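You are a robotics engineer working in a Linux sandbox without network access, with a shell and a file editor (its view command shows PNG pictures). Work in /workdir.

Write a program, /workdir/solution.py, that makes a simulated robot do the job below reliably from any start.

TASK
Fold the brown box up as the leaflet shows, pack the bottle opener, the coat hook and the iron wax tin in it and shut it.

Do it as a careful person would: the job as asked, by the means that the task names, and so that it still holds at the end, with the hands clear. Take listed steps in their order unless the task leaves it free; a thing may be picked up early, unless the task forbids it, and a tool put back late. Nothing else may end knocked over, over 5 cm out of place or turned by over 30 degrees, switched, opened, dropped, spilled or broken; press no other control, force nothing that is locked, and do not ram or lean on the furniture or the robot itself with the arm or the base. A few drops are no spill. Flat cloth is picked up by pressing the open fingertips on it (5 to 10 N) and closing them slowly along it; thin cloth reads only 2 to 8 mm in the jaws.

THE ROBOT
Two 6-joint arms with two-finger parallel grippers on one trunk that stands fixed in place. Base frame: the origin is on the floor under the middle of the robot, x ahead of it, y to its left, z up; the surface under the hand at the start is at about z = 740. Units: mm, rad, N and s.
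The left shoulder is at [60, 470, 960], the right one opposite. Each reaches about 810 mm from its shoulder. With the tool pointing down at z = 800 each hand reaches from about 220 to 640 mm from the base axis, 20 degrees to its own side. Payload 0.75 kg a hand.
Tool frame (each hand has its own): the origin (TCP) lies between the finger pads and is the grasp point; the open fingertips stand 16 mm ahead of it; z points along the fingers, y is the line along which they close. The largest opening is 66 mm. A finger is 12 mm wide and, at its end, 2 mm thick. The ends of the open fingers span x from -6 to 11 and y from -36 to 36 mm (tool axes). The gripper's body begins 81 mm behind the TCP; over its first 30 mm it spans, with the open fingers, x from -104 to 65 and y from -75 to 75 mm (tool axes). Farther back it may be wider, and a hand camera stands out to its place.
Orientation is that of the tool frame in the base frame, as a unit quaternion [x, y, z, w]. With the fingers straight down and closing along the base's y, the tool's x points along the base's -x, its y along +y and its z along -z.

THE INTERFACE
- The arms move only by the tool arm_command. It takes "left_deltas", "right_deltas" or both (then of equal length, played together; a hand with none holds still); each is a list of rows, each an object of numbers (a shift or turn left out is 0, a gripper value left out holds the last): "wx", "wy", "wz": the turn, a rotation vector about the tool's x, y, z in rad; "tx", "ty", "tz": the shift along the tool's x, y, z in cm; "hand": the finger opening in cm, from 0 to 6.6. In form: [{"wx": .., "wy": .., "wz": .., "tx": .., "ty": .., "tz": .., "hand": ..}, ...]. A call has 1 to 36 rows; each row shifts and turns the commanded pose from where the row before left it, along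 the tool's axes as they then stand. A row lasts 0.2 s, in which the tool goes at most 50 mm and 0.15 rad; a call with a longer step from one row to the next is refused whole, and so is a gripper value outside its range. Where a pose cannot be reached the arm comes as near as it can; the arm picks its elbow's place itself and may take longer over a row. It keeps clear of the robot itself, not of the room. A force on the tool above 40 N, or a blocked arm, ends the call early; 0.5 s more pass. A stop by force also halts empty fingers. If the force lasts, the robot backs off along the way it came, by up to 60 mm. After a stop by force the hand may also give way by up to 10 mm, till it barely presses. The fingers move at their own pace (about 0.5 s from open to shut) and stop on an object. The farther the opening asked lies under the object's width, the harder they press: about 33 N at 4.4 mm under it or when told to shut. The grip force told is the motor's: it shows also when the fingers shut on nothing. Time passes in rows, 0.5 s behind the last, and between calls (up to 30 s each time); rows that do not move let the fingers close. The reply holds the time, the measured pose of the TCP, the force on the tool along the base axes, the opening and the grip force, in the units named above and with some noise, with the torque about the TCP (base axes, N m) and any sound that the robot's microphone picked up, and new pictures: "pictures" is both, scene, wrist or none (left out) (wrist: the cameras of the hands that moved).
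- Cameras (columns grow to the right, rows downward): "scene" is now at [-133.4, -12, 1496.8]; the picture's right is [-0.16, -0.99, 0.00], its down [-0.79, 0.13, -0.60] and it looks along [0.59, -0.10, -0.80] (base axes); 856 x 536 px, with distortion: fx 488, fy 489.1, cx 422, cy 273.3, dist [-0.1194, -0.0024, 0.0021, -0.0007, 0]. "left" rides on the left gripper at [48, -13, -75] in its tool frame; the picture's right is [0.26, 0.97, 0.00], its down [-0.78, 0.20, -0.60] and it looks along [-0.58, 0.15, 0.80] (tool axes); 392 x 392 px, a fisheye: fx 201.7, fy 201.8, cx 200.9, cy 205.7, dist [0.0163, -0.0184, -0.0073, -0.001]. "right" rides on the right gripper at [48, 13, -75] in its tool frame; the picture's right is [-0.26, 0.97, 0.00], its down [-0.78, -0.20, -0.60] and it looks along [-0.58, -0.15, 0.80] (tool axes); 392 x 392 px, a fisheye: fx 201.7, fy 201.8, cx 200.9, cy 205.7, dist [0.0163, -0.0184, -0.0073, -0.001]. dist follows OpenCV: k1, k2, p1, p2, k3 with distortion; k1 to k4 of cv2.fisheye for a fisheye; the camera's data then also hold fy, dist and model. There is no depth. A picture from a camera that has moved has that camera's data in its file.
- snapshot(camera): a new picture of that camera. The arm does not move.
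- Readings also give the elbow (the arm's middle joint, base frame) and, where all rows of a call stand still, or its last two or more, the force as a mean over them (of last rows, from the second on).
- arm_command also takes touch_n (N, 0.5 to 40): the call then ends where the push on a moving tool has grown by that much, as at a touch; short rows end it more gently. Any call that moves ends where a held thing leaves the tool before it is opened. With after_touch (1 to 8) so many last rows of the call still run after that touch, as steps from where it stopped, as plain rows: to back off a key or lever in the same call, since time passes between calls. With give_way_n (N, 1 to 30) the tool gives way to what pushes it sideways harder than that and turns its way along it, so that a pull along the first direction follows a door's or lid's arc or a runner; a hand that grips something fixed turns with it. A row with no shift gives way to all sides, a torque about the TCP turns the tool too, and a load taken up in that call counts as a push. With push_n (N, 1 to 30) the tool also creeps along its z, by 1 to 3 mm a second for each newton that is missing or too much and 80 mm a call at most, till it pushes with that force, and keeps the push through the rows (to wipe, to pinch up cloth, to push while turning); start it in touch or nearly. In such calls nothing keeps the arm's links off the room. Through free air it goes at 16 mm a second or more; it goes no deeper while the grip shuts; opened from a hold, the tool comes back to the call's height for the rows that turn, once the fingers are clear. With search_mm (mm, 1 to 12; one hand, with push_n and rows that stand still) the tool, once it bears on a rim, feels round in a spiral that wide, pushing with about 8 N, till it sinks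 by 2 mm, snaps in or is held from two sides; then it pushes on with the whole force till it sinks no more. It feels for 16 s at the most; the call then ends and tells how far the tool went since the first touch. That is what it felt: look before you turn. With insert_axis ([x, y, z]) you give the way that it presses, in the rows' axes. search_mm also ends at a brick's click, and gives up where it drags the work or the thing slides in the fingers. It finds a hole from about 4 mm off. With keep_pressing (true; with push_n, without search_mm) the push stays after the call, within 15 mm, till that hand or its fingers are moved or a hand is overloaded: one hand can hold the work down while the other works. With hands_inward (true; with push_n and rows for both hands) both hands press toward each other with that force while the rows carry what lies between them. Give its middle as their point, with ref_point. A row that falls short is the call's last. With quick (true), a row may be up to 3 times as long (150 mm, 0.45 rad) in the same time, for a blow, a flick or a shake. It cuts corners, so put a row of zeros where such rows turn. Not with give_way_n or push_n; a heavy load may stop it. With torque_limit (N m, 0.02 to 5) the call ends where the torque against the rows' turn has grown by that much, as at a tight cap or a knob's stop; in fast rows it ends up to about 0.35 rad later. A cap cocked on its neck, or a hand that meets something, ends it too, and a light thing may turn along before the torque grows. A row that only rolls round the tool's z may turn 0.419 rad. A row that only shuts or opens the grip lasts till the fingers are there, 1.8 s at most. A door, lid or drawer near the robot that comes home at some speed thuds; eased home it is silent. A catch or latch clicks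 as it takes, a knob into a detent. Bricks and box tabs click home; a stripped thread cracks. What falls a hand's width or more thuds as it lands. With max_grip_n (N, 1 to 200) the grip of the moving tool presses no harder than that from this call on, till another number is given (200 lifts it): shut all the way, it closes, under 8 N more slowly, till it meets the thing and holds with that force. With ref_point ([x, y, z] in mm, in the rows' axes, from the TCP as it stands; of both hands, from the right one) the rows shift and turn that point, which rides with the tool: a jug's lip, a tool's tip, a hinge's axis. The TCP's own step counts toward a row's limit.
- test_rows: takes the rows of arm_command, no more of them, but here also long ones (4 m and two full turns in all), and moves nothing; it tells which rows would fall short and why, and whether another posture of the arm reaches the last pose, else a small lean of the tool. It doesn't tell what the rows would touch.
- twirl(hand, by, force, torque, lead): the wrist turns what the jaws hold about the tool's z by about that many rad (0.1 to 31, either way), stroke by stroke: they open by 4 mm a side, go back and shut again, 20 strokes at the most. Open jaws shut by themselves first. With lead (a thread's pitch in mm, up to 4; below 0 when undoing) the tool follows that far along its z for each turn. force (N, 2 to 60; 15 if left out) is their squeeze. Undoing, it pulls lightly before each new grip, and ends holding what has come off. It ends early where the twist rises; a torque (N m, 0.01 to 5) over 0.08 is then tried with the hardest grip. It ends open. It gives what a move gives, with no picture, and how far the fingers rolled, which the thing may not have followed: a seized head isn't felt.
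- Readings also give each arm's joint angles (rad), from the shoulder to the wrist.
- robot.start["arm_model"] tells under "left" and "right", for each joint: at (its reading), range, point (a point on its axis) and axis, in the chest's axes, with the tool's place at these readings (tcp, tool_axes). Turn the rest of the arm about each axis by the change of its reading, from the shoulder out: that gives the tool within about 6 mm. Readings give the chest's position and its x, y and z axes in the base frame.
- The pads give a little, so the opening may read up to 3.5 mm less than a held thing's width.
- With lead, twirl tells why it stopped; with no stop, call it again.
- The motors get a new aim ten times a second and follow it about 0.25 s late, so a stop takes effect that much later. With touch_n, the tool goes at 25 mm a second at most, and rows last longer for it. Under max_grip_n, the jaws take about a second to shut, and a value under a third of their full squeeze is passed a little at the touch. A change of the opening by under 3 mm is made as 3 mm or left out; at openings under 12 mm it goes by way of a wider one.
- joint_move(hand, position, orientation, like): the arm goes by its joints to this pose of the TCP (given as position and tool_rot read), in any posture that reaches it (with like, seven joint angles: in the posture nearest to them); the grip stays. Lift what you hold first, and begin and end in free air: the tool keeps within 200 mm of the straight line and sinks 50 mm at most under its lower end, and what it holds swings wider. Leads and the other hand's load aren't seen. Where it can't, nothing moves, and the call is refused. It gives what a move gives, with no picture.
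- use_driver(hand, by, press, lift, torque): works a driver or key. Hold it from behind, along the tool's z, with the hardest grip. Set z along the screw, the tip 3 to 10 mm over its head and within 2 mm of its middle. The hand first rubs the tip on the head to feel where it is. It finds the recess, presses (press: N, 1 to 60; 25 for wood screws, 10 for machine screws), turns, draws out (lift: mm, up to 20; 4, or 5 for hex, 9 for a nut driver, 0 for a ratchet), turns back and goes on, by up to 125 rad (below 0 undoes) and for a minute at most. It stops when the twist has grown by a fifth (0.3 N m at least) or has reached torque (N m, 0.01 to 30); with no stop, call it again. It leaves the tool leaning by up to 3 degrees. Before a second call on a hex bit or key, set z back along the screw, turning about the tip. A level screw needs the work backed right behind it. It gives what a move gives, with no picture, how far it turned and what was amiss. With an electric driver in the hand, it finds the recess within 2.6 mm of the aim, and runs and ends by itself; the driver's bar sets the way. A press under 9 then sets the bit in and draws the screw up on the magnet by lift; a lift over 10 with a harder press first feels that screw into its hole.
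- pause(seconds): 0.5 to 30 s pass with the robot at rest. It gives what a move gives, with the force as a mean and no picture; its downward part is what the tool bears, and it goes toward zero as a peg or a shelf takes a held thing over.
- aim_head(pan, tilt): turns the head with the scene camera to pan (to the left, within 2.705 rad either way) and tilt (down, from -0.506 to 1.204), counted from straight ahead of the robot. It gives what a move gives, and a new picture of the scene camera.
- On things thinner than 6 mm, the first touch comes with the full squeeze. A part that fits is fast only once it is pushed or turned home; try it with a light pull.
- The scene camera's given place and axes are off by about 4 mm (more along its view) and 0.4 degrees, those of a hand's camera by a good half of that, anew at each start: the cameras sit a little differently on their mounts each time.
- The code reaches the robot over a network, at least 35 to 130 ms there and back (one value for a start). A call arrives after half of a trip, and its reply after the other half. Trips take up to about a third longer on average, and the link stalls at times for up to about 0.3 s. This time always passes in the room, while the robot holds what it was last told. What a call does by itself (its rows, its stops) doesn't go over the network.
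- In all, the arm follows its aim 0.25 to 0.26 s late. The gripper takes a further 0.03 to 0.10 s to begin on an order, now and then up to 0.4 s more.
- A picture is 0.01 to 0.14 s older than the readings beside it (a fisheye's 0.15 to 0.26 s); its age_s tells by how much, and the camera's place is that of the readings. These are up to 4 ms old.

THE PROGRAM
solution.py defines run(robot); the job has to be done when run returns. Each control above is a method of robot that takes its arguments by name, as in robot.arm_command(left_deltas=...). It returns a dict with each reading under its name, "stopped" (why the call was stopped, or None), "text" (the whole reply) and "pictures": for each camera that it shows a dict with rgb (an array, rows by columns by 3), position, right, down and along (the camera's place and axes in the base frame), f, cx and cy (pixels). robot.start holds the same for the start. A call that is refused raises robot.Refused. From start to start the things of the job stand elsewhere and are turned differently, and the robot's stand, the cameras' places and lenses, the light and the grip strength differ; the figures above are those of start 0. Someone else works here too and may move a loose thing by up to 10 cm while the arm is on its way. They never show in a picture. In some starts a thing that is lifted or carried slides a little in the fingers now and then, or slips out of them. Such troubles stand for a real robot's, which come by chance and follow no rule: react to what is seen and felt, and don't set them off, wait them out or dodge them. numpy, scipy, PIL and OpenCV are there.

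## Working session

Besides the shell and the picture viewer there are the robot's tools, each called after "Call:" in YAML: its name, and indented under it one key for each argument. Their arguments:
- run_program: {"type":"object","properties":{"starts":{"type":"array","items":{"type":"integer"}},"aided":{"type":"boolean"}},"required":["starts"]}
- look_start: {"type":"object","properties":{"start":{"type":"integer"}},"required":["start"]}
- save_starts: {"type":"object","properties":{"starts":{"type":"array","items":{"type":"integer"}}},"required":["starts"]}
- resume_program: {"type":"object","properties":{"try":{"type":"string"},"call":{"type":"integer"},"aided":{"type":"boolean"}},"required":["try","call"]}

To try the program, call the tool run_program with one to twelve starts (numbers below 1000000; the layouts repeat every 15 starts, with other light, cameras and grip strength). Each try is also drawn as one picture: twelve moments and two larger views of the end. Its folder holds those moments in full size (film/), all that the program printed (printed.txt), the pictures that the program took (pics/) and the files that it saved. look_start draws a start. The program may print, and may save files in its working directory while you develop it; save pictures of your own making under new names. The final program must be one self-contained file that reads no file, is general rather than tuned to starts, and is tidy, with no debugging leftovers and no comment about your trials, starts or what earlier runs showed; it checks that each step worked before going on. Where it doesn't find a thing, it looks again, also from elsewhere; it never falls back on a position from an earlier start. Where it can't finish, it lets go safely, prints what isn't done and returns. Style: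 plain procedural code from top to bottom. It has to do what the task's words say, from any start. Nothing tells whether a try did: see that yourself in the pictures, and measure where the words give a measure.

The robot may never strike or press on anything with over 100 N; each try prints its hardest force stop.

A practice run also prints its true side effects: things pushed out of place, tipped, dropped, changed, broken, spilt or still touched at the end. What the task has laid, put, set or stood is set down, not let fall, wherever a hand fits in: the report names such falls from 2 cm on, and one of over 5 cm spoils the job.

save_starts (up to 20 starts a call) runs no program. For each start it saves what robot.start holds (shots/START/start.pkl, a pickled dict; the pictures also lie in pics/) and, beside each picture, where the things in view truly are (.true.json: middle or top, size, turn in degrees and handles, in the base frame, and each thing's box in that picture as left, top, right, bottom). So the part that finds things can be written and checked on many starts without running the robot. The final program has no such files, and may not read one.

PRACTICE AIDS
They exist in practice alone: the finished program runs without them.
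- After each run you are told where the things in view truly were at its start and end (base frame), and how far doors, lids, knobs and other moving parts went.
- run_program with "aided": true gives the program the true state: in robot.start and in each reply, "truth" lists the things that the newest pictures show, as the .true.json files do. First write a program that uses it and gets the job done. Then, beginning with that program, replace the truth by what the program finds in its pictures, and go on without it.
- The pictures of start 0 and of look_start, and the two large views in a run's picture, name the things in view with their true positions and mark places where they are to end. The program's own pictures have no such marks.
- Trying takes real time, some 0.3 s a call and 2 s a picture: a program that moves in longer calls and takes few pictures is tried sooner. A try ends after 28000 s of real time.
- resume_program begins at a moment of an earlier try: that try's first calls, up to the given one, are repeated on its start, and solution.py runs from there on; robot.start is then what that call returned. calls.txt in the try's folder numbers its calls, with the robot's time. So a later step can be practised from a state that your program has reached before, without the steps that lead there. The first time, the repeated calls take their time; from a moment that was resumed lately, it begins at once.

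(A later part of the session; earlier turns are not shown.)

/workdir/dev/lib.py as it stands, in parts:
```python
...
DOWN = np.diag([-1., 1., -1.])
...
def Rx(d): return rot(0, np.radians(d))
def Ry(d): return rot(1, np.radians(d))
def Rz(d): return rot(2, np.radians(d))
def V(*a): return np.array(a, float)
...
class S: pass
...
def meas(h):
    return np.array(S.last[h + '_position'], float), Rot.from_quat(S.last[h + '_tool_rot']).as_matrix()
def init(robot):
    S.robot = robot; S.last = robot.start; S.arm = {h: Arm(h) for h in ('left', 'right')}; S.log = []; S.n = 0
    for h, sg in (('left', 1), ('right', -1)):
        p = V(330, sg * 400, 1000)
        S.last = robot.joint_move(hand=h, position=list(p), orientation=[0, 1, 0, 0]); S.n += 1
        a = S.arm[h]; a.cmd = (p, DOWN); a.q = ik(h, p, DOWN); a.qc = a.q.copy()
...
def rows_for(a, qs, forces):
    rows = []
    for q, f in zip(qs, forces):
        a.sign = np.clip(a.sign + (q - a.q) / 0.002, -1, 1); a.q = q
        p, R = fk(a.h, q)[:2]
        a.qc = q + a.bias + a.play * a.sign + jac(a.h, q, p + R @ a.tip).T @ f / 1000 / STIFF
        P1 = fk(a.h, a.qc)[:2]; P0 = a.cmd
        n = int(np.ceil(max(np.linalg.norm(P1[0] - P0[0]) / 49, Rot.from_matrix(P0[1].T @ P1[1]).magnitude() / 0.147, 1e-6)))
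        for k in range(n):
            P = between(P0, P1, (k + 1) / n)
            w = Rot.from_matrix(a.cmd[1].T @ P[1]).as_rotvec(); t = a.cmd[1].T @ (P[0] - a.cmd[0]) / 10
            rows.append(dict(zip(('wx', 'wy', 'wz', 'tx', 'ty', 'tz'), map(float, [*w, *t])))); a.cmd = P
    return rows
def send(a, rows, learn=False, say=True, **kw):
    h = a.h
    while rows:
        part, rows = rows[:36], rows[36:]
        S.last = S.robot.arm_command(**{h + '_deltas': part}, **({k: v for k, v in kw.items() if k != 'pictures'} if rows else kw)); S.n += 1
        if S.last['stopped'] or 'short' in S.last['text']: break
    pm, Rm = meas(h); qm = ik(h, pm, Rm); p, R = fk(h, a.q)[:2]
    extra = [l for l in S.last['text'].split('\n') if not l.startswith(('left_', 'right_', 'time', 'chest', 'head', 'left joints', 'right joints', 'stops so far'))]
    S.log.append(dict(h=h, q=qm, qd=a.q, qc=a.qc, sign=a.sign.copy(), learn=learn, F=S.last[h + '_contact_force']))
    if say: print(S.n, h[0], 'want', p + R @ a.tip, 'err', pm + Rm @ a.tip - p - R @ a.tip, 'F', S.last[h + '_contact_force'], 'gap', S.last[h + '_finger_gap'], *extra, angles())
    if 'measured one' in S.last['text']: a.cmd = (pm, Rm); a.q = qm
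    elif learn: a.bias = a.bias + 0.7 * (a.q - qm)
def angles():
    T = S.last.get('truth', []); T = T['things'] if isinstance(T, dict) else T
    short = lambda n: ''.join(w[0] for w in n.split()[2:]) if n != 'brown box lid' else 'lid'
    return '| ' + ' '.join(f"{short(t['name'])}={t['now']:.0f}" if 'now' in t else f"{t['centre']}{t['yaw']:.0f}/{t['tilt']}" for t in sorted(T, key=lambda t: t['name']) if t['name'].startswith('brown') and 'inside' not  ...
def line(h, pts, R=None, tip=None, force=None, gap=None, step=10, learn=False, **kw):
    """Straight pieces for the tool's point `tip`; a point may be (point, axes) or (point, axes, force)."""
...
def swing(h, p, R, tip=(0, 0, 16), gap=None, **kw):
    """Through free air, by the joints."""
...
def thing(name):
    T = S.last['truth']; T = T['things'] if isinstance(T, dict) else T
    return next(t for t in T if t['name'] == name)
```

Call:
run_program:
  starts: [0]
  aided: true

```text
start 0: the program crashed; ended at 93 s after 35 calls; force stops 0; side effects: gift box is still touched; picture: runs/010_start0/film.png
truly, at the start (base frame, mm): brown box middle [433.0, 10.0, 741.0], turned -1.0 degrees; bottle opener middle [263.0, -197.0, 748.0], turned 95.0 degrees; brown box inside top [433.0, 11.0, 743.0], turned -1.0 degrees; coat hook middle [492.0, -203.0, 749.0], turned 150.0 degrees; iron wax tin middle [345.0, -226.0, 749.0], turned 75.0 degrees; brown box left side middle [317.0, 11.0, 741.0], turned to 0.0 degrees (shut 90.0, open 0.0); brown box left front ear middle [316.0, -92.0, 741.0], turned to -0.0 degrees (shut 90.0, open 0.0); brown box left back ear middle [318.0, 111.0, 741.0], turned to 0.0 degrees (shut 90.0, open 0.0); brown box front wall middle [432.0, -92.0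, 741.0], turned to -0.0 degrees (shut 90.0, open 0.0); brown box back wall middle [434.0, 111.0, 741.0], turned to -0.0 degrees (shut 90.0, open 0.0); brown box wall top middle [431.0, -120.0, 741.0], turned to -0.0 degrees (shut 90.0, open 0.0); brown box inner wall middle [431.0, -147.0, 741.0], turned to -0.0 degrees (shut 90.0, open 0.0); brown box right side middle [549.0, 8.0, 741.0], turned to 0.0 degrees (shut 90.0, open 0.0); brown box left lid wing middle [329.0, 211.0, 741.0], turned to 0.0 degrees (shut 90.0, open 0.0); brown box right front ear middle [548.0, -94.0, 741.0], turned to -0.0 degrees (shut 90.0, open 0.0); brown box lid middle [435.0, 207.0, 741.0], turned to 0.0 degrees (shut 90.0, open 0.0)
truly, at the end (base frame, mm): brown box middle [435.0, 8.0, 741.0], turned -1.0 degrees; bottle opener middle [263.0, -197.0, 748.0], turned 95.0 degrees; brown box inside top [435.0, 10.0, 743.0], turned -1.0 degrees; coat hook middle [492.0, -203.0, 749.0], turned 150.0 degrees; iron wax tin middle [345.0, -226.0, 749.0], turned 75.0 degrees; brown box back wall middle [436.0, 110.0, 741.0], turned to 0.2 degrees (shut 90.0, open 0.0); brown box left back ear middle [320.0, 110.0, 742.0], turned to 0.2 degrees (shut 90.0, open 0.0); brown box left side middle [318.0, 10.0, 742.0], turned to 0.2 degrees (shut 90.0, open 0.0); brown box right back ear middle [552.0, 108.0, 742.0], turned to 0.2 degrees (shut 90.0, open 0.0); brown box lid middle [437.0, 206.0, 742.0], turned to -0.1 degrees (shut 90.0, open 0.0); brown box right side middle [551.0, 7.0, 742.0], turned to 0.1 degrees (shut 90.0, open 0.0); brown box front wall middle [434.0, -93.0, 742.0], turned to -0.0 degrees (shut 90.0, open 0.0); brown box left lid wing middle [331.0, 210.0, 742.0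], turned to 0.0 degrees (shut 90.0, open 0.0); brown box right lid wing middle [542.0, 208.0, 742.0], turned to 0.0 degrees (shut 90.0, open 0.0); brown box wall top middle [433.0, -121.0, 742.0], turned to -0.0 degrees (shut 90.0, open 0.0); brown box left front ear middle [318.0, -93.0, 742.0], turned to -0.0 degrees (shut 90.0, open 0.0)
truly, parts that move: brown box left side turns from 90 (shut) to 0 (open) degrees: 0 at the start, 0 to 0.2 on the way, 0.2 at the end; brown box left front ear turns from 90 (shut) to 0 (open) degrees: -0 at the start, -0 to -0 on the way, -0 at the end; brown box left back ear turns from 90 (shut) to 0 (open) degrees: 0 at the start, 0 to 0.2 on the way, 0.2 at the end; brown box front wall turns from 90 (shut) to 0 (open) degrees: -0 at the start, -0 to -0 on the way, -0 at the end; brown box back wall turns from 90 (shut) to 0 (open) degrees: -0 at the start, -0 to 0.2 on the way, 0.2 at the end; brown box wall top turns from 90 (shut) to 0 (open) degrees: -0 at the start, -0 to -0 on the way, -0 at the end; brown box inner wall turns from 90 (shut) to 0 (open) degrees: -0 at the start, -0 to -0 on the way, -0 at the end; brown box right side turns from 90 (shut) to 0 (open) degrees: 0 at the start, 0 to 0.1 on the way, 0.1 at the end
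34.0, 9.0, 741.0]-1/0
12 r want [296.  -30.  776.9] err [-27.6  46.6  36.4] F [2.4, 5.0, -3.3] gap 66.1 | [434.0, 9.0, 741.0]-1/0
13 r want [282.  -30.  776.9] err [-29.9  13.9  16.6] F [1.9, 4.6, -2.9] gap 66.1 | [434.0, 9.0, 741.0]-1/0
A-
17 r want [282. -30. 738.] err [-25.2  32.4 109.4] F [1.0, 4.6, 2.3] gap 66.1 right hand out of reach, approached as far as the arm can: row 1 (row 1: the arm would meet the robot's body; short by 15.0 mm and 0.14 rad) | [434.0, 9.0, 741.0]-1/0
19 r want [291.  -30.  846.4] err [-68.2  14.6 214.4] F [2.3, 4.5, -0.7] gap 66.1 | [434.0, 8.0, 741.0]-1/0
20 r want [294.  -30.  846.4] err [-58.6  -4.2 200.3] F [1.1, 5.6, -1.7] gap 66.1 | [434.0, 8.0, 741.0]-1/0
21 r want [296.  -30.  863.4] err [-68.6 -13.9 222.7] F [2.0, 2.7, -1.9] gap 66.1 | [434.0, 8.0, 741.0]-1/0
22 r want [282.  -30.  863.4] err [-88.1  26.  219.7] F [-0.8, -4.5, -0.9] gap 66.1 | [434.0, 8.0, 741.0]-1/0
D
25 r want [282. -30. 738.] err [-312.7 -256.6  264.9] F [0.7, -1.4, -2.6] gap 66.1 right hand out of reach, approached as far as the arm can: row 1 (row 1: the arm would meet the robot's body; short by 12.0 mm and 0.017 rad) | [434.0, 8.0, 741.0]-1/0
28 r want [ 291.   -30.  1001.9] err [ 93.1 -94.5 -17.7] F [-1.4, -4.9, 1.1] gap 66.1 | [434.0, 8.0, 741.0]-1/0
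29 r want [ 294.   -30.  1001.9] err [104.7 -96.5 -18. ] F [0.8, 4.8, -2.7] gap 66.1 | [434.0, 8.0, 741.0]-1/0
30 r want [ 296.   -30.  1018.9] err [118.9 -89.4  -5.1] F [-2.1, -3.8, 1.0] gap 66.1 | [434.0, 8.0, 741.0]-1/0
31 r want [ 282.   -30.  1018.9] err [123.8 -70.  -30.1] F [-1.5, -4.3, 2.0] gap 66.1 | [434.0, 8.0, 741.0]-1/0
C
Traceback (most recent call last):
  File "solution.py", line 129, in run
    line('right', [[x - 12, -30, 738]], step=3)
    ~~~~^^^^^^^^^^^^^^^^^^^^^^^^^^^^^^^^^^^^^^^
  File "solution.py", line 102, in line
    send(a, rows, learn, **kw)
    ~~~~^^^^^^^^^^^^^^^^^^^^^^
  File "solution.py", line 74, in send
    pm, Rm = meas(h); qm = ik(h, pm, Rm); p, R = fk(h, a.q)[:2]
                           ~~^^^^^^^^^^^
  File "solution.py", line 31, in ik
    if r > 602: raise ValueError(f'{h} hand cannot reach {p}: {r:.0f}')
                ^^^^^^^^^^^^^^^^^^^^^^^^^^^^^^^^^^^^^^^^^^^^^^^^^^^^^^^
ValueError: right hand cannot reach [ -77.2  122.1 1204.3]: 605
```

```bash
cd /workdir; head -9 runs/010_start0/printed.txt | cut -c1-330
```

```text
6 l want [420.  60. 744.] err [-0.8 -1.7  3.5] F [-6.7, 0.6, 36.2] gap 0.0 | [434.0, 9.0, 741.0]-1/0
A
9 r want [282. -30. 738.] err [-5.  14.2 22.9] F [-1.3, -3.4, 1.9] gap 66.1 right hand out of reach, approached as far as the arm can: row 5 (row 5: joint 6 at its end (1 is at the shoulder); short by 2.0 mm and 0.14 rad) | [434.0, 9.0, 741.0]-1/0
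10 r want [291.  -30.  759.9] err [-25.6  23.3  21.6] F [0.5, -1.2, -2.7] gap 66.1 | [434.0, 9.0, 741.0]-1/0
11 r want [294.  -30.  759.9] err [-14.2  42.9  39.3] F [-2.6, -4.2, 1.8] gap 66.1 | [434.0, 9.0, 741.0]-1/0
12 r want [296.  -30.  776.9] err [-27.6  46.6  36.4] F [2.4, 5.0, -3.3] gap 66.1 | [434.0, 9.0, 741.0]-1/0
13 r want [282.  -30.  776.9] err [-29.9  13.9  16.6] F [1.9, 4.6, -2.9] gap 66.1 | [434.0, 9.0, 741.0]-1/0
A-
17 r want [282. -30. 738.] err [-25.2  32.4 109.4] F [1.0, 4.6, 2.3] gap 66.1 right hand out of reach, approached as far as the arm can: row 1 (row 1: the arm would meet the robot's body; short by 15.0 mm and 0.14 rad) | [434.0, 9.0, 741.0]-1/0
```

```bash
cd /workdir; python3 - <<'EOF'
s=open('dev/lib.py').read()
s=s.replace("if S.last['stopped'] or 'short' in S.last['text']: break","if 'out of reach' in S.last['text']: raise RuntimeError(S.last['text'][-250:])\n        if S.last['stopped']: break")
s=s.replace("        a.sign = np.clip(","        if abs(q[5]) > 3.0 or abs(q[3]) > 2.9 or q[4] > 2.15: raise ValueError(f'joint limit {q}')\n        a.sign = np.clip(")
open('dev/lib.py','w').write(s)
EOF
cat dev/lib.py > solution.py; cat >> solution.py <<'EOF'
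def run(robot):
    init(robot)
    S.last = robot.aim_head(pan=0.0, tilt=0.9); S.n += 1
    RL = Rx(-35) @ Ry(15) @ Rz(90) @ DOWN
    swing('left', [420, 70, 800], RL, gap=0, say=False)
    line('left', [[420, 70, 755]], learn=True, say=False)
    line('left', [[420, 70, 745], ([420, 70, 745], None, (0, 0, -5)), ([420, 70, 745], None, (0, 0, -15))], step=3)
    tip = (0, 33, 16)
    for name, RR, F, st in (('A', Rz(15) @ Rx(25) @ Ry(-25) @ Rz(90) @ DOWN, 5, 8), ('A-', Rz(-15) @ Rx(25) @ Ry(-25) @ Rz(90) @ DOWN, 5, 8), ('D', Ry(-10) @ Rz(90) @ DOWN, 5, 8), ('C', Ry(-40) @ Rz(90) @ DOWN, 5, 8)):
        print(name)
        x = thing('brown box')['centre'][0] - 140
        swing('right', [x - 12, -40, 800], RR, tip=tip, say=False)
        line('right', [[x - 12, -40, 755]], learn=True, say=False)
        line('right', [[x - 12, -40, 738]], step=3)
        z = (meas('right')[0] + meas('right')[1] @ tip)[2]
        line('right', [[x - 3, -40, z - 1]], step=3)
        line('right', [([x, -40, z - 1], None, (F, 0, 0))], step=1)
        line('right', [[x + 2, -40, z + 16]], step=st, force=(F, 0, 0), pictures='wrist')
        line('right', [[x - 12, -40, z + 16]], step=st)
        if thing('brown box left side')['now'] > 5: break
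EOF
```

```text
(no output)
```

Call:
run_program:
  starts: [0]
  aided: true

```text
start 0: the program ran to its end; ended at 58 s after 34 calls; force stops 0; side effects: gift box is still touched; picture: runs/011_start0/film.png
truly, at the start (base frame, mm): brown box middle [433.0, 10.0, 741.0], turned -1.0 degrees; bottle opener middle [263.0, -197.0, 748.0], turned 95.0 degrees; brown box inside top [433.0, 11.0, 743.0], turned -1.0 degrees; coat hook middle [492.0, -203.0, 749.0], turned 150.0 degrees; iron wax tin middle [345.0, -226.0, 749.0], turned 75.0 degrees; brown box left side middle [317.0, 11.0, 741.0], turned to 0.0 degrees (shut 90.0, open 0.0); brown box left front ear middle [316.0, -92.0, 741.0], turned to -0.0 degrees (shut 90.0, open 0.0); brown box left back ear middle [318.0, 111.0, 741.0], turned to 0.0 degrees (shut 90.0, open 0.0); brown box front wall middle [432.0, -92.0, 741.0], turned to -0.0 degrees (shut 90.0, open 0.0); brown box back wall middle [434.0, 111.0, 741.0], turned to -0.0 degrees (shut 90.0, open 0.0); brown box wall top middle [431.0, -120.0, 741.0], turned to -0.0 degrees (shut 90.0, open 0.0); brown box inner wall middle [431.0, -147.0, 741.0], turned to -0.0 degrees (shut 90.0, open 0.0); brown box right side middle [549.0, 8.0, 741.0], turned to 0.0 degrees (shut 90.0, open 0.0); brown box left lid wing middle [329.0, 211.0, 741.0], turned to 0.0 degrees (shut 90.0, open 0.0); brown box right front ear middle [548.0, -94.0, 741.0], turned to -0.0 degrees (shut 90.0, open 0.0); brown box lid middle [435.0, 207.0, 741.0], turned to 0.0 degrees (shut 90.0, open 0.0)
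truly, at the end (base frame, mm): brown box middle [443.0, 11.0, 741.0], turned 3.0 degrees; bottle opener middle [263.0, -197.0, 748.0], turned 95.0 degrees; brown box inside top [443.0, 13.0, 743.0], turned 3.0 degrees; coat hook middle [492.0, -203.0, 749.0], turned 150.0 degrees; iron wax tin middle [345.0, -226.0, 749.0], turned 75.0 degrees; brown box back wall middle [438.0, 112.0, 742.0], turned to 0.2 degrees (shut 90.0, open 0.0); brown box left side middle [327.0, 5.0, 742.0], turned to 0.9 degrees (shut 90.0, open 0.0); brown box left front ear middle [332.0, -97.0, 742.0], turned to -0.0 degrees (shut 90.0, open 0.0); brown box left back ear middle [322.0, 106.0, 742.0], turned to 0.2 degrees (shut 90.0, open 0.0); brown box lid middle [433.0, 208.0, 742.0], turned to -0.2 degrees (shut 90.0, open 0.0); brown box right back ear middle [553.0, 117.0, 742.0], turned to 0.1 degrees (shut 90.0, open 0.0); brown box right side middle [559.0, 17.0, 742.0], turned to 0.1 degrees (shut 90.0, open 0.0); brown box front wall middle [448.0, -90.0, 742.0], turned to 0.2 degrees (shut 90.0, open 0.0); brown box left lid wing middle [327.0, 206.0, 742.0], turned to 0.0 degrees (shut 90.0, open 0.0); brown box wall top middle [449.0, -118.0, 742.0], turned to -0.0 degrees (shut 90.0, open 0.0); brown box right lid wing middle [538.0, 216.0, 742.0], turned to -0.0 degrees (shut 90.0, open 0.0)
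truly, parts that move: brown box left side turns from 90 (shut) to 0 (open) degrees: 0 at the start, 0 to 0.9 on the way, 0.9 at the end; brown box left front ear turns from 90 (shut) to 0 (open) degrees: -0 at the start, -0 to -0 on the way, -0 at the end; brown box left back ear turns from 90 (shut) to 0 (open) degrees: 0 at the start, 0 to 0.2 on the way, 0.2 at the end; brown box front wall turns from 90 (shut) to 0 (open) degrees: -0 at the start, -0 to 0.2 on the way, 0.2 at the end; brown box back wall turns from 90 (shut) to 0 (open) degrees: -0 at the start, -0 to 0.3 on the way, 0.2 at the end; brown box wall top turns from 90 (shut) to 0 (open) degrees: -0 at the start, -0 to -0 on the way, -0 at the end; brown box inner wall turns from 90 (shut) to 0 (open) degrees: -0 at the start, -0 to -0 on the way, -0 at the end; brown box right side turns from 90 (shut) to 0 (open) degrees: 0 at the start, 0 to 0.1 on the way, 0.1 at the end
6 l want [420.  70. 745.] err [-0.2 -2.5  3.5] F [-5.6, 0.7, 26.6] gap 0.0 | [434.0, 8.0, 741.0]-1/0
A
9 r want [282. -40. 738.] err [-4.8  0.7  8.3] F [-12.6, -22.8, 27.2] gap 66.1 | [434.0, 8.0, 741.0]-1/0
10 r want [291.  -40.  745.3] err [-1.7  2.7  4.9] F [0.1, -0.7, 1.0] gap 66.1 | [434.0, 8.0, 741.0]-1/0
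11 r want [294.  -40.  745.3] err [19.6 -6.4  5.5] F [-2.1, -2.6, 3.6] gap 66.1 | [434.0, 8.0, 741.0]-1/0
12 r want [296.  -40.  762.3] err [20.6 -6.3  3.6] F [0.6, 0.8, -2.6] gap 66.1 | [434.0, 8.0, 741.0]-1/0
13 r want [282.  -40.  762.3] err [0.2 3.1 2.9] F [2.7, 3.7, -3.7] gap 66.1 | [434.0, 8.0, 741.0]-1/0
A-
16 r want [282. -40. 738.] err [1.8 3.9 5. ] F [-5.1, -11.2, 14.0] gap 65.2 | [434.0, 8.0, 741.0]-1/0
17 r want [291. -40. 742.] err [2.2 5.5 4.6] F [-0.6, -2.3, -1.9] gap 66.1 | [434.0, 8.0, 741.0]-1/0
18 r want [294. -40. 742.] err [21.4 -4.   6.9] F [-2.0, -3.0, 1.9] gap 66.1 | [434.0, 8.0, 741.0]-1/0
19 r want [296. -40. 759.] err [23.2 -6.2  5. ] F [-0.3, 0.0, -4.0] gap 66.1 | [434.0, 8.0, 741.0]-1/0
20 r want [282. -40. 759.] err [3.4 3.3 2.7] F [2.9, 4.7, -3.3] gap 66.1 | [434.0, 8.0, 741.0]-1/0
D
23 r want [282. -40. 738.] err [ 1.6 -0.5  2. ] F [-1.0, -2.9, 7.0] gap 66.1 | [434.0, 8.0, 741.0]-1/0
24 r want [291. -40. 739.] err [-5.6  1.1  1.1] F [-6.0, -8.2, 4.2] gap 66.1 | [434.0, 8.0, 741.0]-1/0
25 r want [294. -40. 739.] err [ 0.2 -1.   1. ] F [-12.6, -5.7, 7.3] gap 66.1 | [435.0, 8.0, 741.0]0/0
26 r want [296. -40. 756.] err [ 26.5 -10.5   2. ] F [0.3, 0.3, -3.1] gap 66.1 | [440.0, 10.0, 741.0]2/0
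27 r want [282. -40. 756.] err [-0.6  2.3 -0.2] F [3.4, 6.5, -2.9] gap 66.1 | [440.0, 10.0, 741.0]2/0
C
30 r want [288. -40. 738.] err [-0.1  1.   0.5] F [-2.6, -6.7, 5.4] gap 65.8 | [440.0, 10.0, 741.0]2/0
31 r want [297.  -40.  737.5] err [-7.2  3.7  0.8] F [-6.7, -8.0, 7.9] gap 66.1 | [440.0, 10.0, 741.0]2/0
32 r want [300.  -40.  737.5] err [1.3 1.6 1. ] F [-9.4, -4.1, 3.0] gap 66.1 | [442.0, 11.0, 741.0]3/0
33 r want [302.  -40.  754.5] err [ 25.3 -10.5   4.2] F [1.7, 3.0, -4.3] gap 66.1 | [443.0, 11.0, 741.0]3/0 ls=1
34 r want [288.  -40.  754.5] err [-0.6  0.1 -0.9] F [1.2, 6.2, -4.2] gap 66.1 | [443.0, 11.0, 741.0]3/0 ls=1
```

```bash
cd /workdir; sed -i "s/={t\['now'\]:.0f}/={t['now']:.1f}/; s/>= 0.6)/>= 0.35)/" dev/lib.py; cat dev/lib.py > solution.py; cat >> solution.py <<'EOF'
def run(robot):
    init(robot)
    S.last = robot.aim_head(pan=0.0, tilt=0.9); S.n += 1
    RL = Rx(-35) @ Ry(15) @ Rz(90) @ DOWN
    swing('left', [420, 10, 800], RL, gap=0, say=False)
    line('left', [[420, 10, 755]], learn=True, say=False)
    line('left', [[420, 10, 745], ([420, 10, 745], None, (0, 0, -5)), ([420, 10, 745], None, (0, 0, -15))], step=3)
    tip = (0, 33, 16)
    for name, RR, F, z in (('C', Ry(-45) @ Rz(90) @ DOWN, 3, 738), ('C', Ry(-45) @ Rz(90) @ DOWN, 3, 738)):
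        print(name)
        x = thing('brown box')['centre'][0] - 140
        swing('right', [x - 12, -30, 800], RR, tip=tip, say=False)
        line('right', [[x - 12, -30, 755]], learn=True, say=False)
        line('right', [[x - 12, -30, z]], step=3)
        line('right', [[x + 4, -30, z]], step=3)
        line('right', [[x + 4, -30, z]], step=3, force=(F, 0, 0), pictures='wrist')
        for k in range(1, 9):
            line('right', [[x + 4, -30, z + 0.7 * k]], step=1, force=(F, 0, 0))
            if k == 5: S.last = robot.pause(seconds=3); print(angles())
            if thing('brown box left side')['now'] > 1.4 * (1 + (S.n > 25)): break
        line('right', [[x - 12, -30, z + 5]], step=8)
EOF
```

```text
(no output)
```

Call:
run_program:
  starts: [0]
  aided: true

```text
start 0: the program crashed; ended at 18 s after 8 calls; force stops 0; side effects: gift box is still touched; picture: runs/012_start0/film.png
truly, at the start (base frame, mm): brown box middle [433.0, 10.0, 741.0], turned -1.0 degrees; bottle opener middle [263.0, -197.0, 748.0], turned 95.0 degrees; brown box inside top [433.0, 11.0, 743.0], turned -1.0 degrees; coat hook middle [492.0, -203.0, 749.0], turned 150.0 degrees; iron wax tin middle [345.0, -226.0, 749.0], turned 75.0 degrees; brown box left side middle [317.0, 11.0, 741.0], turned to 0.0 degrees (shut 90.0, open 0.0); brown box left front ear middle [316.0, -92.0, 741.0], turned to -0.0 degrees (shut 90.0, open 0.0); brown box left back ear middle [318.0, 111.0, 741.0], turned to 0.0 degrees (shut 90.0, open 0.0); brown box front wall middle [432.0, -92.0, 741.0], turned to -0.0 degrees (shut 90.0, open 0.0); brown box back wall middle [434.0, 111.0, 741.0], turned to -0.0 degrees (shut 90.0, open 0.0); brown box wall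 top middle [431.0, -120.0, 741.0], turned to -0.0 degrees (shut 90.0, open 0.0); brown box inner wall middle [431.0, -147.0, 741.0], turned to -0.0 degrees (shut 90.0, open 0.0); brown box right side middle [549.0, 8.0, 741.0], turned to 0.0 degrees (shut 90.0, open 0.0); brown box left lid wing middle [329.0, 211.0, 741.0], turned to 0.0 degrees (shut 90.0, open 0.0); brown box right front ear middle [548.0, -94.0, 741.0], turned to -0.0 degrees (shut 90.0, open 0.0); brown box lid middle [435.0, 207.0, 741.0], turned to 0.0 degrees (shut 90.0, open 0.0)
truly, at the end (base frame, mm): brown box middle [433.0, 8.0, 741.0], turned -1.0 degrees; bottle opener middle [263.0, -197.0, 748.0], turned 95.0 degrees; brown box inside top [433.0, 10.0, 743.0], turned -1.0 degrees; coat hook middle [492.0, -203.0, 749.0], turned 150.0 degrees; iron wax tin middle [345.0, -226.0, 749.0], turned 75.0 degrees; brown box back wall middle [434.0, 110.0, 741.0], turned to 0.1 degrees (shut 90.0, open 0.0); brown box left side middle [317.0, 9.0, 741.0], turned to 0.0 degrees (shut 90.0, open 0.0); brown box left front ear middle [316.0, -93.0, 742.0], turned to -0.0 degrees (shut 90.0, open 0.0); brown box front wall middle [432.0, -93.0, 741.0], turned to 0.0 degrees (shut 90.0, open 0.0); brown box right side middle [549.0, 7.0, 741.0], turned to 0.0 degrees (shut 90.0, open 0.0); brown box wall top middle [432.0, -121.0, 742.0], turned to -0.0 degrees (shut 90.0, open 0.0); brown box left back ear middle [318.0, 110.0, 741.0], turned to 0.0 degrees (shut 90.0, open 0.0); brown box right back ear middle [550.0, 108.0, 741.0], turned to 0.0 degrees (shut 90.0, open 0.0); brown box inner wall middle [432.0, -148.0, 742.0], turned to -0.0 degrees (shut 90.0, open 0.0); brown box right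 front ear middle [548.0, -95.0, 742.0], turned to -0.0 degrees (shut 90.0, open 0.0); brown box lid middle [435.0, 206.0, 742.0], turned to -0.0 degrees (shut 90.0, open 0.0)
truly, parts that move: brown box left side turns from 90 (shut) to 0 (open) degrees: 0 at the start, 0 to 0 on the way, 0 at the end; brown box left front ear turns from 90 (shut) to 0 (open) degrees: -0 at the start, -0 to -0 on the way, -0 at the end; brown box left back ear turns from 90 (shut) to 0 (open) degrees: 0 at the start, 0 to 0 on the way, 0 at the end; brown box front wall turns from 90 (shut) to 0 (open) degrees: -0 at the start, -0 to -0 on the way, 0 at the end; brown box back wall turns from 90 (shut) to 0 (open) degrees: -0 at the start, -0 to 0.1 on the way, 0.1 at the end; brown box wall top turns from 90 (shut) to 0 (open) degrees: -0 at the start, -0 to -0 on the way, -0 at the end; brown box inner wall turns from 90 (shut) to 0 (open) degrees: -0 at the start, -0 to -0 on the way, -0 at the end; brown box right side turns from 90 (shut) to 0 (open) degrees: 0 at the start, 0 to 0 on the way, 0 at the end
6 l want [420.  10. 745.] err [ 0.  -1.6  3.8] F [-1.9, -0.8, 25.1] gap 0.0 | [433.0, 8.0, 741.0]-1/0
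C
Traceback (most recent call last):
  File "solution.py", line 130, in run
    line('right', [[x - 12, -30, 755]], learn=True, say=False)
    ~~~~^^^^^^^^^^^^^^^^^^^^^^^^^^^^^^^^^^^^^^^^^^^^^^^^^^^^^^
  File "solution.py", line 104, in line
    send(a, rows, learn, **kw)
    ~~~~^^^^^^^^^^^^^^^^^^^^^^
  File "solution.py", line 74, in send
    if 'out of reach' in S.last['text']: raise RuntimeError(S.last['text'][-250:])
                                         ^^^^^^^^^^^^^^^^^^^^^^^^^^^^^^^^^^^^^^^^^
RuntimeError: ld meet the robot's body; short by 6.0 mm and 0.0 rad)
right joints allow a turn about the tool's z of: [0.0, 0.0]
chest position: [-0.4, -0.1, 960.1]
chest axes: [[1.0, 0.0, 0.0004], [0.0, 1.0, 0.0], [-0.0004, 0.0, 1.0]]
head pan, tilt: [0.0, 0.899]
```

```bash
cd /workdir; sed -i "s/(('C', Ry(-45) @ Rz(90) @ DOWN, 3, 738), ('C', Ry(-45) @ Rz(90) @ DOWN, 3, 738))/(('C', Rz(15) @ Ry(-35) @ Rz(90) @ DOWN, 3, 738), ('C', Rz(15) @ Ry(-35) @ Rz(90) @ DOWN, 3, 738))/" solution.py
```

```text
(no output)
```

Call:
run_program:
  starts: [0]
  aided: true

```text
start 0: the program crashed; ended at 19 s after 8 calls; force stops 0; side effects: gift box is still touched; picture: runs/013_start0/film.png
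truly, at the start (base frame, mm): brown box middle [433.0, 10.0, 741.0], turned -1.0 degrees; bottle opener middle [263.0, -197.0, 748.0], turned 95.0 degrees; brown box inside top [433.0, 11.0, 743.0], turned -1.0 degrees; coat hook middle [492.0, -203.0, 749.0], turned 150.0 degrees; iron wax tin middle [345.0, -226.0, 749.0], turned 75.0 degrees; brown box left side middle [317.0, 11.0, 741.0], turned to 0.0 degrees (shut 90.0, open 0.0); brown box left front ear middle [316.0, -92.0, 741.0], turned to -0.0 degrees (shut 90.0, open 0.0); brown box left back ear middle [318.0, 111.0, 741.0], turned to 0.0 degrees (shut 90.0, open 0.0); brown box front wall middle [432.0, -92.0, 741.0], turned to -0.0 degrees (shut 90.0, open 0.0); brown box back wall middle [434.0, 111.0, 741.0], turned to -0.0 degrees (shut 90.0, open 0.0); brown box wall top middle [431.0, -120.0, 741.0], turned to -0.0 degrees (shut 90.0, open 0.0); brown box inner wall middle [431.0, -147.0, 741.0], turned to -0.0 degrees (shut 90.0, open 0.0); brown box right side middle [549.0, 8.0, 741.0], turned to 0.0 degrees (shut 90.0, open 0.0); brown box left lid wing middle [329.0, 211.0, 741.0], turned to 0.0 degrees (shut 90.0, open 0.0); brown box right front ear middle [548.0, -94.0, 741.0], turned to -0.0 degrees (shut 90.0, open 0.0); brown box lid middle [435.0, 207.0, 741.0], turned to 0.0 degrees (shut 90.0, open 0.0)
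truly, at the end (base frame, mm): brown box middle [433.0, 8.0, 741.0], turned -1.0 degrees; bottle opener middle [263.0, -197.0, 748.0], turned 95.0 degrees; brown box inside top [433.0, 10.0, 743.0], turned -1.0 degrees; coat hook middle [492.0, -203.0, 749.0], turned 150.0 degrees; iron wax tin middle [345.0, -226.0, 749.0], turned 75.0 degrees; brown box left side middle [317.0, 9.0, 741.0], turned to 0.0 degrees (shut 90.0, open 0.0); brown box left front ear middle [316.0, -93.0, 742.0], turned to -0.0 degrees (shut 90.0, open 0.0); brown box back wall middle [434.0, 110.0, 741.0], turned to 0.1 degrees (shut 90.0, open 0.0); brown box front wall middle [432.0, -93.0, 741.0], turned to 0.0 degrees (shut 90.0, open 0.0); brown box right side middle [549.0, 7.0, 741.0], turned to 0.0 degrees (shut 90.0, open 0.0); brown box wall top middle [432.0, -121.0, 742.0], turned to -0.0 degrees (shut 90.0, open 0.0); brown box left back ear middle [318.0, 110.0, 741.0], turned to 0.0 degrees (shut 90.0, open 0.0); brown box right back ear middle [550.0, 108.0, 741.0], turned to 0.0 degrees (shut 90.0, open 0.0); brown box inner wall middle [432.0, -148.0, 742.0], turned to -0.0 degrees (shut 90.0, open 0.0); brown box right front ear middle [548.0, -95.0, 742.0], turned to -0.0 degrees (shut 90.0, open 0.0); brown box lid middle [435.0, 206.0, 742.0], turned to -0.0 degrees (shut 90.0, open 0.0)
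truly, parts that move: brown box left side turns from 90 (shut) to 0 (open) degrees: 0 at the start, 0 to 0 on the way, 0 at the end; brown box left front ear turns from 90 (shut) to 0 (open) degrees: -0 at the start, -0 to -0 on the way, -0 at the end; brown box left back ear turns from 90 (shut) to 0 (open) degrees: 0 at the start, 0 to 0 on the way, 0 at the end; brown box front wall turns from 90 (shut) to 0 (open) degrees: -0 at the start, -0 to -0 on the way, 0 at the end; brown box back wall turns from 90 (shut) to 0 (open) degrees: -0 at the start, -0 to 0.1 on the way, 0.1 at the end; brown box wall top turns from 90 (shut) to 0 (open) degrees: -0 at the start, -0 to -0 on the way, -0 at the end; brown box inner wall turns from 90 (shut) to 0 (open) degrees: -0 at the start, -0 to -0 on the way, -0 at the end; brown box right side turns from 90 (shut) to 0 (open) degrees: 0 at the start, 0 to 0 on the way, 0 at the end
6 l want [420.  10. 745.] err [ 0.  -1.6  3.8] F [-1.9, -0.8, 25.1] gap 0.0 | [433.0, 8.0, 741.0]-1/0
C
Traceback (most recent call last):
  File "solution.py", line 130, in run
    line('right', [[x - 12, -30, 755]], learn=True, say=False)
    ~~~~^^^^^^^^^^^^^^^^^^^^^^^^^^^^^^^^^^^^^^^^^^^^^^^^^^^^^^
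  File "solution.py", line 104, in line
    send(a, rows, learn, **kw)
    ~~~~^^^^^^^^^^^^^^^^^^^^^^
  File "solution.py", line 74, in send
    if 'out of reach' in S.last['text']: raise RuntimeError(S.last['text'][-250:])
                                         ^^^^^^^^^^^^^^^^^^^^^^^^^^^^^^^^^^^^^^^^^
RuntimeError: et the robot's body; short by 6.0 mm and 0.0 rad)
right joints allow a turn about the tool's z of: [2.793, -0.524]
chest position: [-0.4, -0.1, 960.1]
chest axes: [[1.0, 0.0, 0.0004], [0.0, 1.0, 0.0], [-0.0004, 0.0, 1.0]]
head pan, tilt: [0.0, 0.899]
```

```bash
cd /workdir; cat dev/lib.py > solution.py; cat >> solution.py <<'EOF'
def probe(h, p, R, tip):
    a = S.arm[h]; P = V(*p) - R @ V(*tip)
    w = Rot.from_matrix(a.cmd[1].T @ R).as_rotvec(); t = a.cmd[1].T @ (P + [0, 0, 150] - a.cmd[0]) / 10
    t2 = R.T @ V(0, 0, -15)
    r = S.robot.test_rows(**{h + '_deltas': [dict(zip(('wx', 'wy', 'wz', 'tx', 'ty', 'tz'), map(float, [*w, *t]))), dict(zip(('tx', 'ty', 'tz'), map(float, t2)))]})
    s = r['text']
    return 'ok' if 'short' not in s else s[s.find('(') + 8:s.find(' and')].replace("the arm would meet the robot's ", '')
def run(robot):
    init(robot)
    tip = (0, 33, 16)
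    swing('right', [330, -100, 900], Rz(90) @ DOWN, tip=tip, say=False)
    for x in (220, 250, 280):
        print(x, [(t, probe('right', [x, -30, 740], Ry(-t) @ Rz(90) @ DOWN, tip)) for t in (0, 15, 30, 45, 60)])
    for x in (190, 220, 250):
        print(x, [(t, probe('right', [x, -30, 740], Rx(t) @ Rz(0) @ DOWN, (0, 0, 16))) for t in (0, 20, 40)])
    RL = Rx(-35) @ Ry(15) @ Rz(90) @ DOWN
    swing('right', [330, -200, 900], Rz(90) @ DOWN, tip=tip, say=False)
    swing('left', [420, 10, 800], RL, gap=0, say=False)
    line('left', [[420, 10, 755]], learn=True, say=False)
    for y in (-30, -50, -70):
        print(y, [(t, probe('right', [281, y, 740], Rz(15) @ Rx(t) @ Ry(-35) @ Rz(90) @ DOWN, tip)) for t in (0, 10, 20)])
    RL = Rx(-35) @ Ry(15) @ Rz(90) @ DOWN
    line('left', [[420, 50, 755]], learn=True, say=False)
    line('left', [[420, 50, 745], ([420, 50, 745], None, (0, 0, -5)), ([420, 50, 745], None, (0, 0, -15))], step=3)
    for name, RR, F, z in (('C', Rz(15) @ Rx(10) @ Ry(-30) @ Rz(90) @ DOWN, 3, 739),) * 2:
        x = thing('brown box')['centre'][0] - 140
        swing('right', [x - 12, -45, 800], RR, tip=tip, say=False)
        line('right', [[x - 12, -45, 755]], learn=True, say=False)
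        line('right', [[x - 12, -45, z]], step=3)
        line('right', [[x + 4, -45, z]], step=3)
        line('right', [[x + 4, -45, z]], step=3, force=(F, 0, 0), pictures='wrist')
        for k in range(1, 9):
            line('right', [[x + 4, -45, z + 0.7 * k]], step=1, force=(F, 0, 0))
            if thing('brown box left side')['now'] > 1.4 * (1 + (S.n > 25)): break
        line('right', [[x - 12, -45, z + 5]], step=8)
EOF
```

```text
(no output)
```

Call:
run_program:
  starts: [0]
  aided: true

```text
start 0: the program ran to its end; ended at 54 s after 69 calls; force stops 0; side effects: gift box is still touched; picture: runs/014_start0/film.png
truly, at the start (base frame, mm): brown box middle [433.0, 10.0, 741.0], turned -1.0 degrees; bottle opener middle [263.0, -197.0, 748.0], turned 95.0 degrees; brown box inside top [433.0, 11.0, 743.0], turned -1.0 degrees; coat hook middle [492.0, -203.0, 749.0], turned 150.0 degrees; iron wax tin middle [345.0, -226.0, 749.0], turned 75.0 degrees; brown box left side middle [317.0, 11.0, 741.0], turned to 0.0 degrees (shut 90.0, open 0.0); brown box left front ear middle [316.0, -92.0, 741.0], turned to -0.0 degrees (shut 90.0, open 0.0); brown box left back ear middle [318.0, 111.0, 741.0], turned to 0.0 degrees (shut 90.0, open 0.0); brown box front wall middle [432.0, -92.0, 741.0], turned to -0.0 degrees (shut 90.0, open 0.0); brown box back wall middle [434.0, 111.0, 741.0], turned to -0.0 degrees (shut 90.0, open 0.0); brown box wall top middle [431.0, -120.0, 741.0], turned to -0.0 degrees (shut 90.0, open 0.0); brown box inner wall middle [431.0, -147.0, 741.0], turned to -0.0 degrees (shut 90.0, open 0.0); brown box right side middle [549.0, 8.0, 741.0], turned to 0.0 degrees (shut 90.0, open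 0.0); brown box left lid wing middle [329.0, 211.0, 741.0], turned to 0.0 degrees (shut 90.0, open 0.0); brown box right front ear middle [548.0, -94.0, 741.0], turned to -0.0 degrees (shut 90.0, open 0.0); brown box lid middle [435.0, 207.0, 741.0], turned to 0.0 degrees (shut 90.0, open 0.0)
truly, at the end (base frame, mm): brown box middle [442.0, 13.0, 741.0], turned 3.0 degrees; bottle opener middle [263.0, -197.0, 748.0], turned 95.0 degrees; brown box inside top [442.0, 15.0, 743.0], turned 3.0 degrees; coat hook middle [492.0, -203.0, 749.0], turned 150.0 degrees; iron wax tin middle [345.0, -226.0, 749.0], turned 75.0 degrees; brown box back wall middle [437.0, 114.0, 741.0], turned to 0.1 degrees (shut 90.0, open 0.0); brown box left side middle [326.0, 7.0, 742.0], turned to 1.5 degrees (shut 90.0, open 0.0); brown box left front ear middle [331.0, -95.0, 742.0], turned to -0.0 degrees (shut 90.0, open 0.0); brown box left back ear middle [321.0, 108.0, 742.0], turned to 0.1 degrees (shut 90.0, open 0.0); brown box right side middle [558.0, 19.0, 742.0], turned to 0.2 degrees (shut 90.0, open 0.0); brown box right back ear middle [553.0, 120.0, 742.0], turned to 0.1 degrees (shut 90.0, open 0.0); brown box front wall middle [447.0, -88.0, 742.0], turned to 0.4 degrees (shut 90.0, open 0.0); brown box lid middle [432.0, 210.0, 742.0], turned to -0.1 degrees (shut 90.0, open 0.0); brown box wall top middle [448.0, -116.0, 742.0], turned to -0.0 degrees (shut 90.0, open 0.0); brown box inner wall middle [450.0, -143.0, 742.0], turned to -0.0 degrees (shut 90.0, open 0.0); brown box left lid wing middle [326.0, 208.0, 742.0], turned to -0.0 degrees (shut 90.0, open 0.0)
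truly, parts that move: brown box left side turns from 90 (shut) to 0 (open) degrees: 0 at the start, 0 to 1.8 on the way, 1.5 at the end; brown box left front ear turns from 90 (shut) to 0 (open) degrees: -0 at the start, -0 to -0 on the way, -0 at the end; brown box left back ear turns from 90 (shut) to 0 (open) degrees: 0 at the start, 0 to 0.1 on the way, 0.1 at the end; brown box front wall turns from 90 (shut) to 0 (open) degrees: -0 at the start, -0 to 0.4 on the way, 0.4 at the end; brown box back wall turns from 90 (shut) to 0 (open) degrees: -0 at the start, -0 to 0.2 on the way, 0.1 at the end; brown box wall top turns from 90 (shut) to 0 (open) degrees: -0 at the start, -0 to -0 on the way, -0 at the end; brown box inner wall turns from 90 (shut) to 0 (open) degrees: -0 at the start, -0 to -0 on the way, -0 at the end; brown box right side turns from 90 (shut) to 0 (open) degrees: 0 at the start, 0 to 0.2 on the way, 0.2 at the end
0
13 r want [297. -45. 739.] err [-9.7  5.5  3. ] F [-12.7, -7.6, 11.4] gap 66.1 | [433.0, 9.0, 741.0]-1/0
14 r want [297.  -45.  739.7] err [-6.9  5.4  2.3] F [-8.3, -1.2, 3.6] gap 66.1 | [435.0, 10.0, 741.0]0/0
15 r want [297.  -45.  740.4] err [-4.7  5.2  2.8] F [-6.7, 1.9, -1.1] gap 66.1 | [437.0, 11.0, 741.0]1/0
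16 r want [297.  -45.  741.1] err [-3.8  5.2  2.3] F [-4.5, 2.8, -2.4] gap 66.1 | [437.0, 11.0, 741.0]1/0 fw=0.4
17 r want [297.  -45.  741.8] err [-3.5  4.3  1.8] F [-5.9, 2.5, -3.0] gap 66.1 | [438.0, 11.0, 741.0]1/0 fw=0.4
18 r want [297.  -45.  742.5] err [-3.1  3.3  0.7] F [-5.4, 3.6, -2.9] gap 66.1 | [438.0, 11.0, 741.0]1/0 fw=0.4
19 r want [297.  -45.  743.2] err [-2.8  2.9  0.2] F [-4.8, 3.6, -4.0] gap 66.1 | [438.0, 12.0, 741.0]1/0 fw=0.4
20 r want [297.  -45.  743.9] err [-2.6  2.6 -0.3] F [-5.4, 2.4, -3.8] gap 66.1 | [438.0, 12.0, 741.0]2/0 fw=0.4
21 r want [297.  -45.  744.6] err [14.4 -7.   1.4] F [1.1, 0.7, -3.4] gap 66.1 | [438.0, 12.0, 741.0]2/0 fw=0.4
22 r want [281. -45. 744.] err [ 1.3 -1.5  0.7] F [3.0, 5.1, -3.2] gap 66.1 | [438.0, 12.0, 741.0]2/0 fw=0.4
25 r want [286. -45. 739.] err [-0.1 -2.2  2.5] F [-7.4, -10.9, 15.2] gap 66.1 | [438.0, 12.0, 741.0]2/0 fw=0.4
26 r want [302. -45. 739.] err [-12.2   3.5   2.8] F [-13.0, -12.9, 16.3] gap 66.1 | [438.0, 12.0, 741.0]2/0 fw=0.4
27 r want [302. -45. 739.] err [-7.3  5.   3. ] F [-10.7, -7.1, 8.0] gap 66.1 | [439.0, 12.0, 741.0]2/0 fw=0.4
28 r want [302.  -45.  739.7] err [-7.   5.   2.3] F [-10.1, -4.1, 5.0] gap 66.1 | [439.0, 12.0, 741.0]2/0 fw=0.4
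29 r want [302.  -45.  740.4] err [-4.9  4.8  2. ] F [-6.6, 1.5, -1.3] gap 66.1 | [440.0, 13.0, 741.0]2/0 fw=0.4
30 r want [302.  -45.  741.1] err [-4.5  4.6  1.3] F [-6.2, 1.7, -4.2] gap 66.1 | [440.0, 13.0, 741.0]2/0 fw=0.4
31 r want [302.  -45.  741.8] err [-4.2  4.5  0.8] F [-5.8, 3.9, -4.9] gap 66.1 | [441.0, 13.0, 741.0]2/0 fw=0.4 ls=0.5
32 r want [302.  -45.  742.5] err [-3.9  4.4  0.3] F [-4.8, 5.7, -4.0] gap 66.1 | [441.0, 13.0, 741.0]3/0 fw=0.4 ls=0.7
33 r want [302.  -45.  743.2] err [-3.7  4.2 -0.2] F [-4.3, 5.6, -3.7] gap 66.1 | [441.0, 13.0, 741.0]3/0 fw=0.4 ls=0.9
34 r want [302.  -45.  743.9] err [-3.6  4.2 -0.3] F [-5.4, 4.0, -5.3] gap 66.1 | [441.0, 13.0, 741.0]3/0 fw=0.4 ls=1.6
35 r want [302.  -45.  744.6] err [-3.1  1.7 -0.4] F [-4.2, 1.7, -2.7] gap 66.1 | [441.0, 13.0, 741.0]3/0 fw=0.4 ls=1.8
36 r want [286. -45. 744.] err [ 0.6 -0.4 -0.6] F [2.7, 4.8, -3.3] gap 66.1 | [442.0, 13.0, 741.0]3/0 fw=0.4 ls=1.5
```

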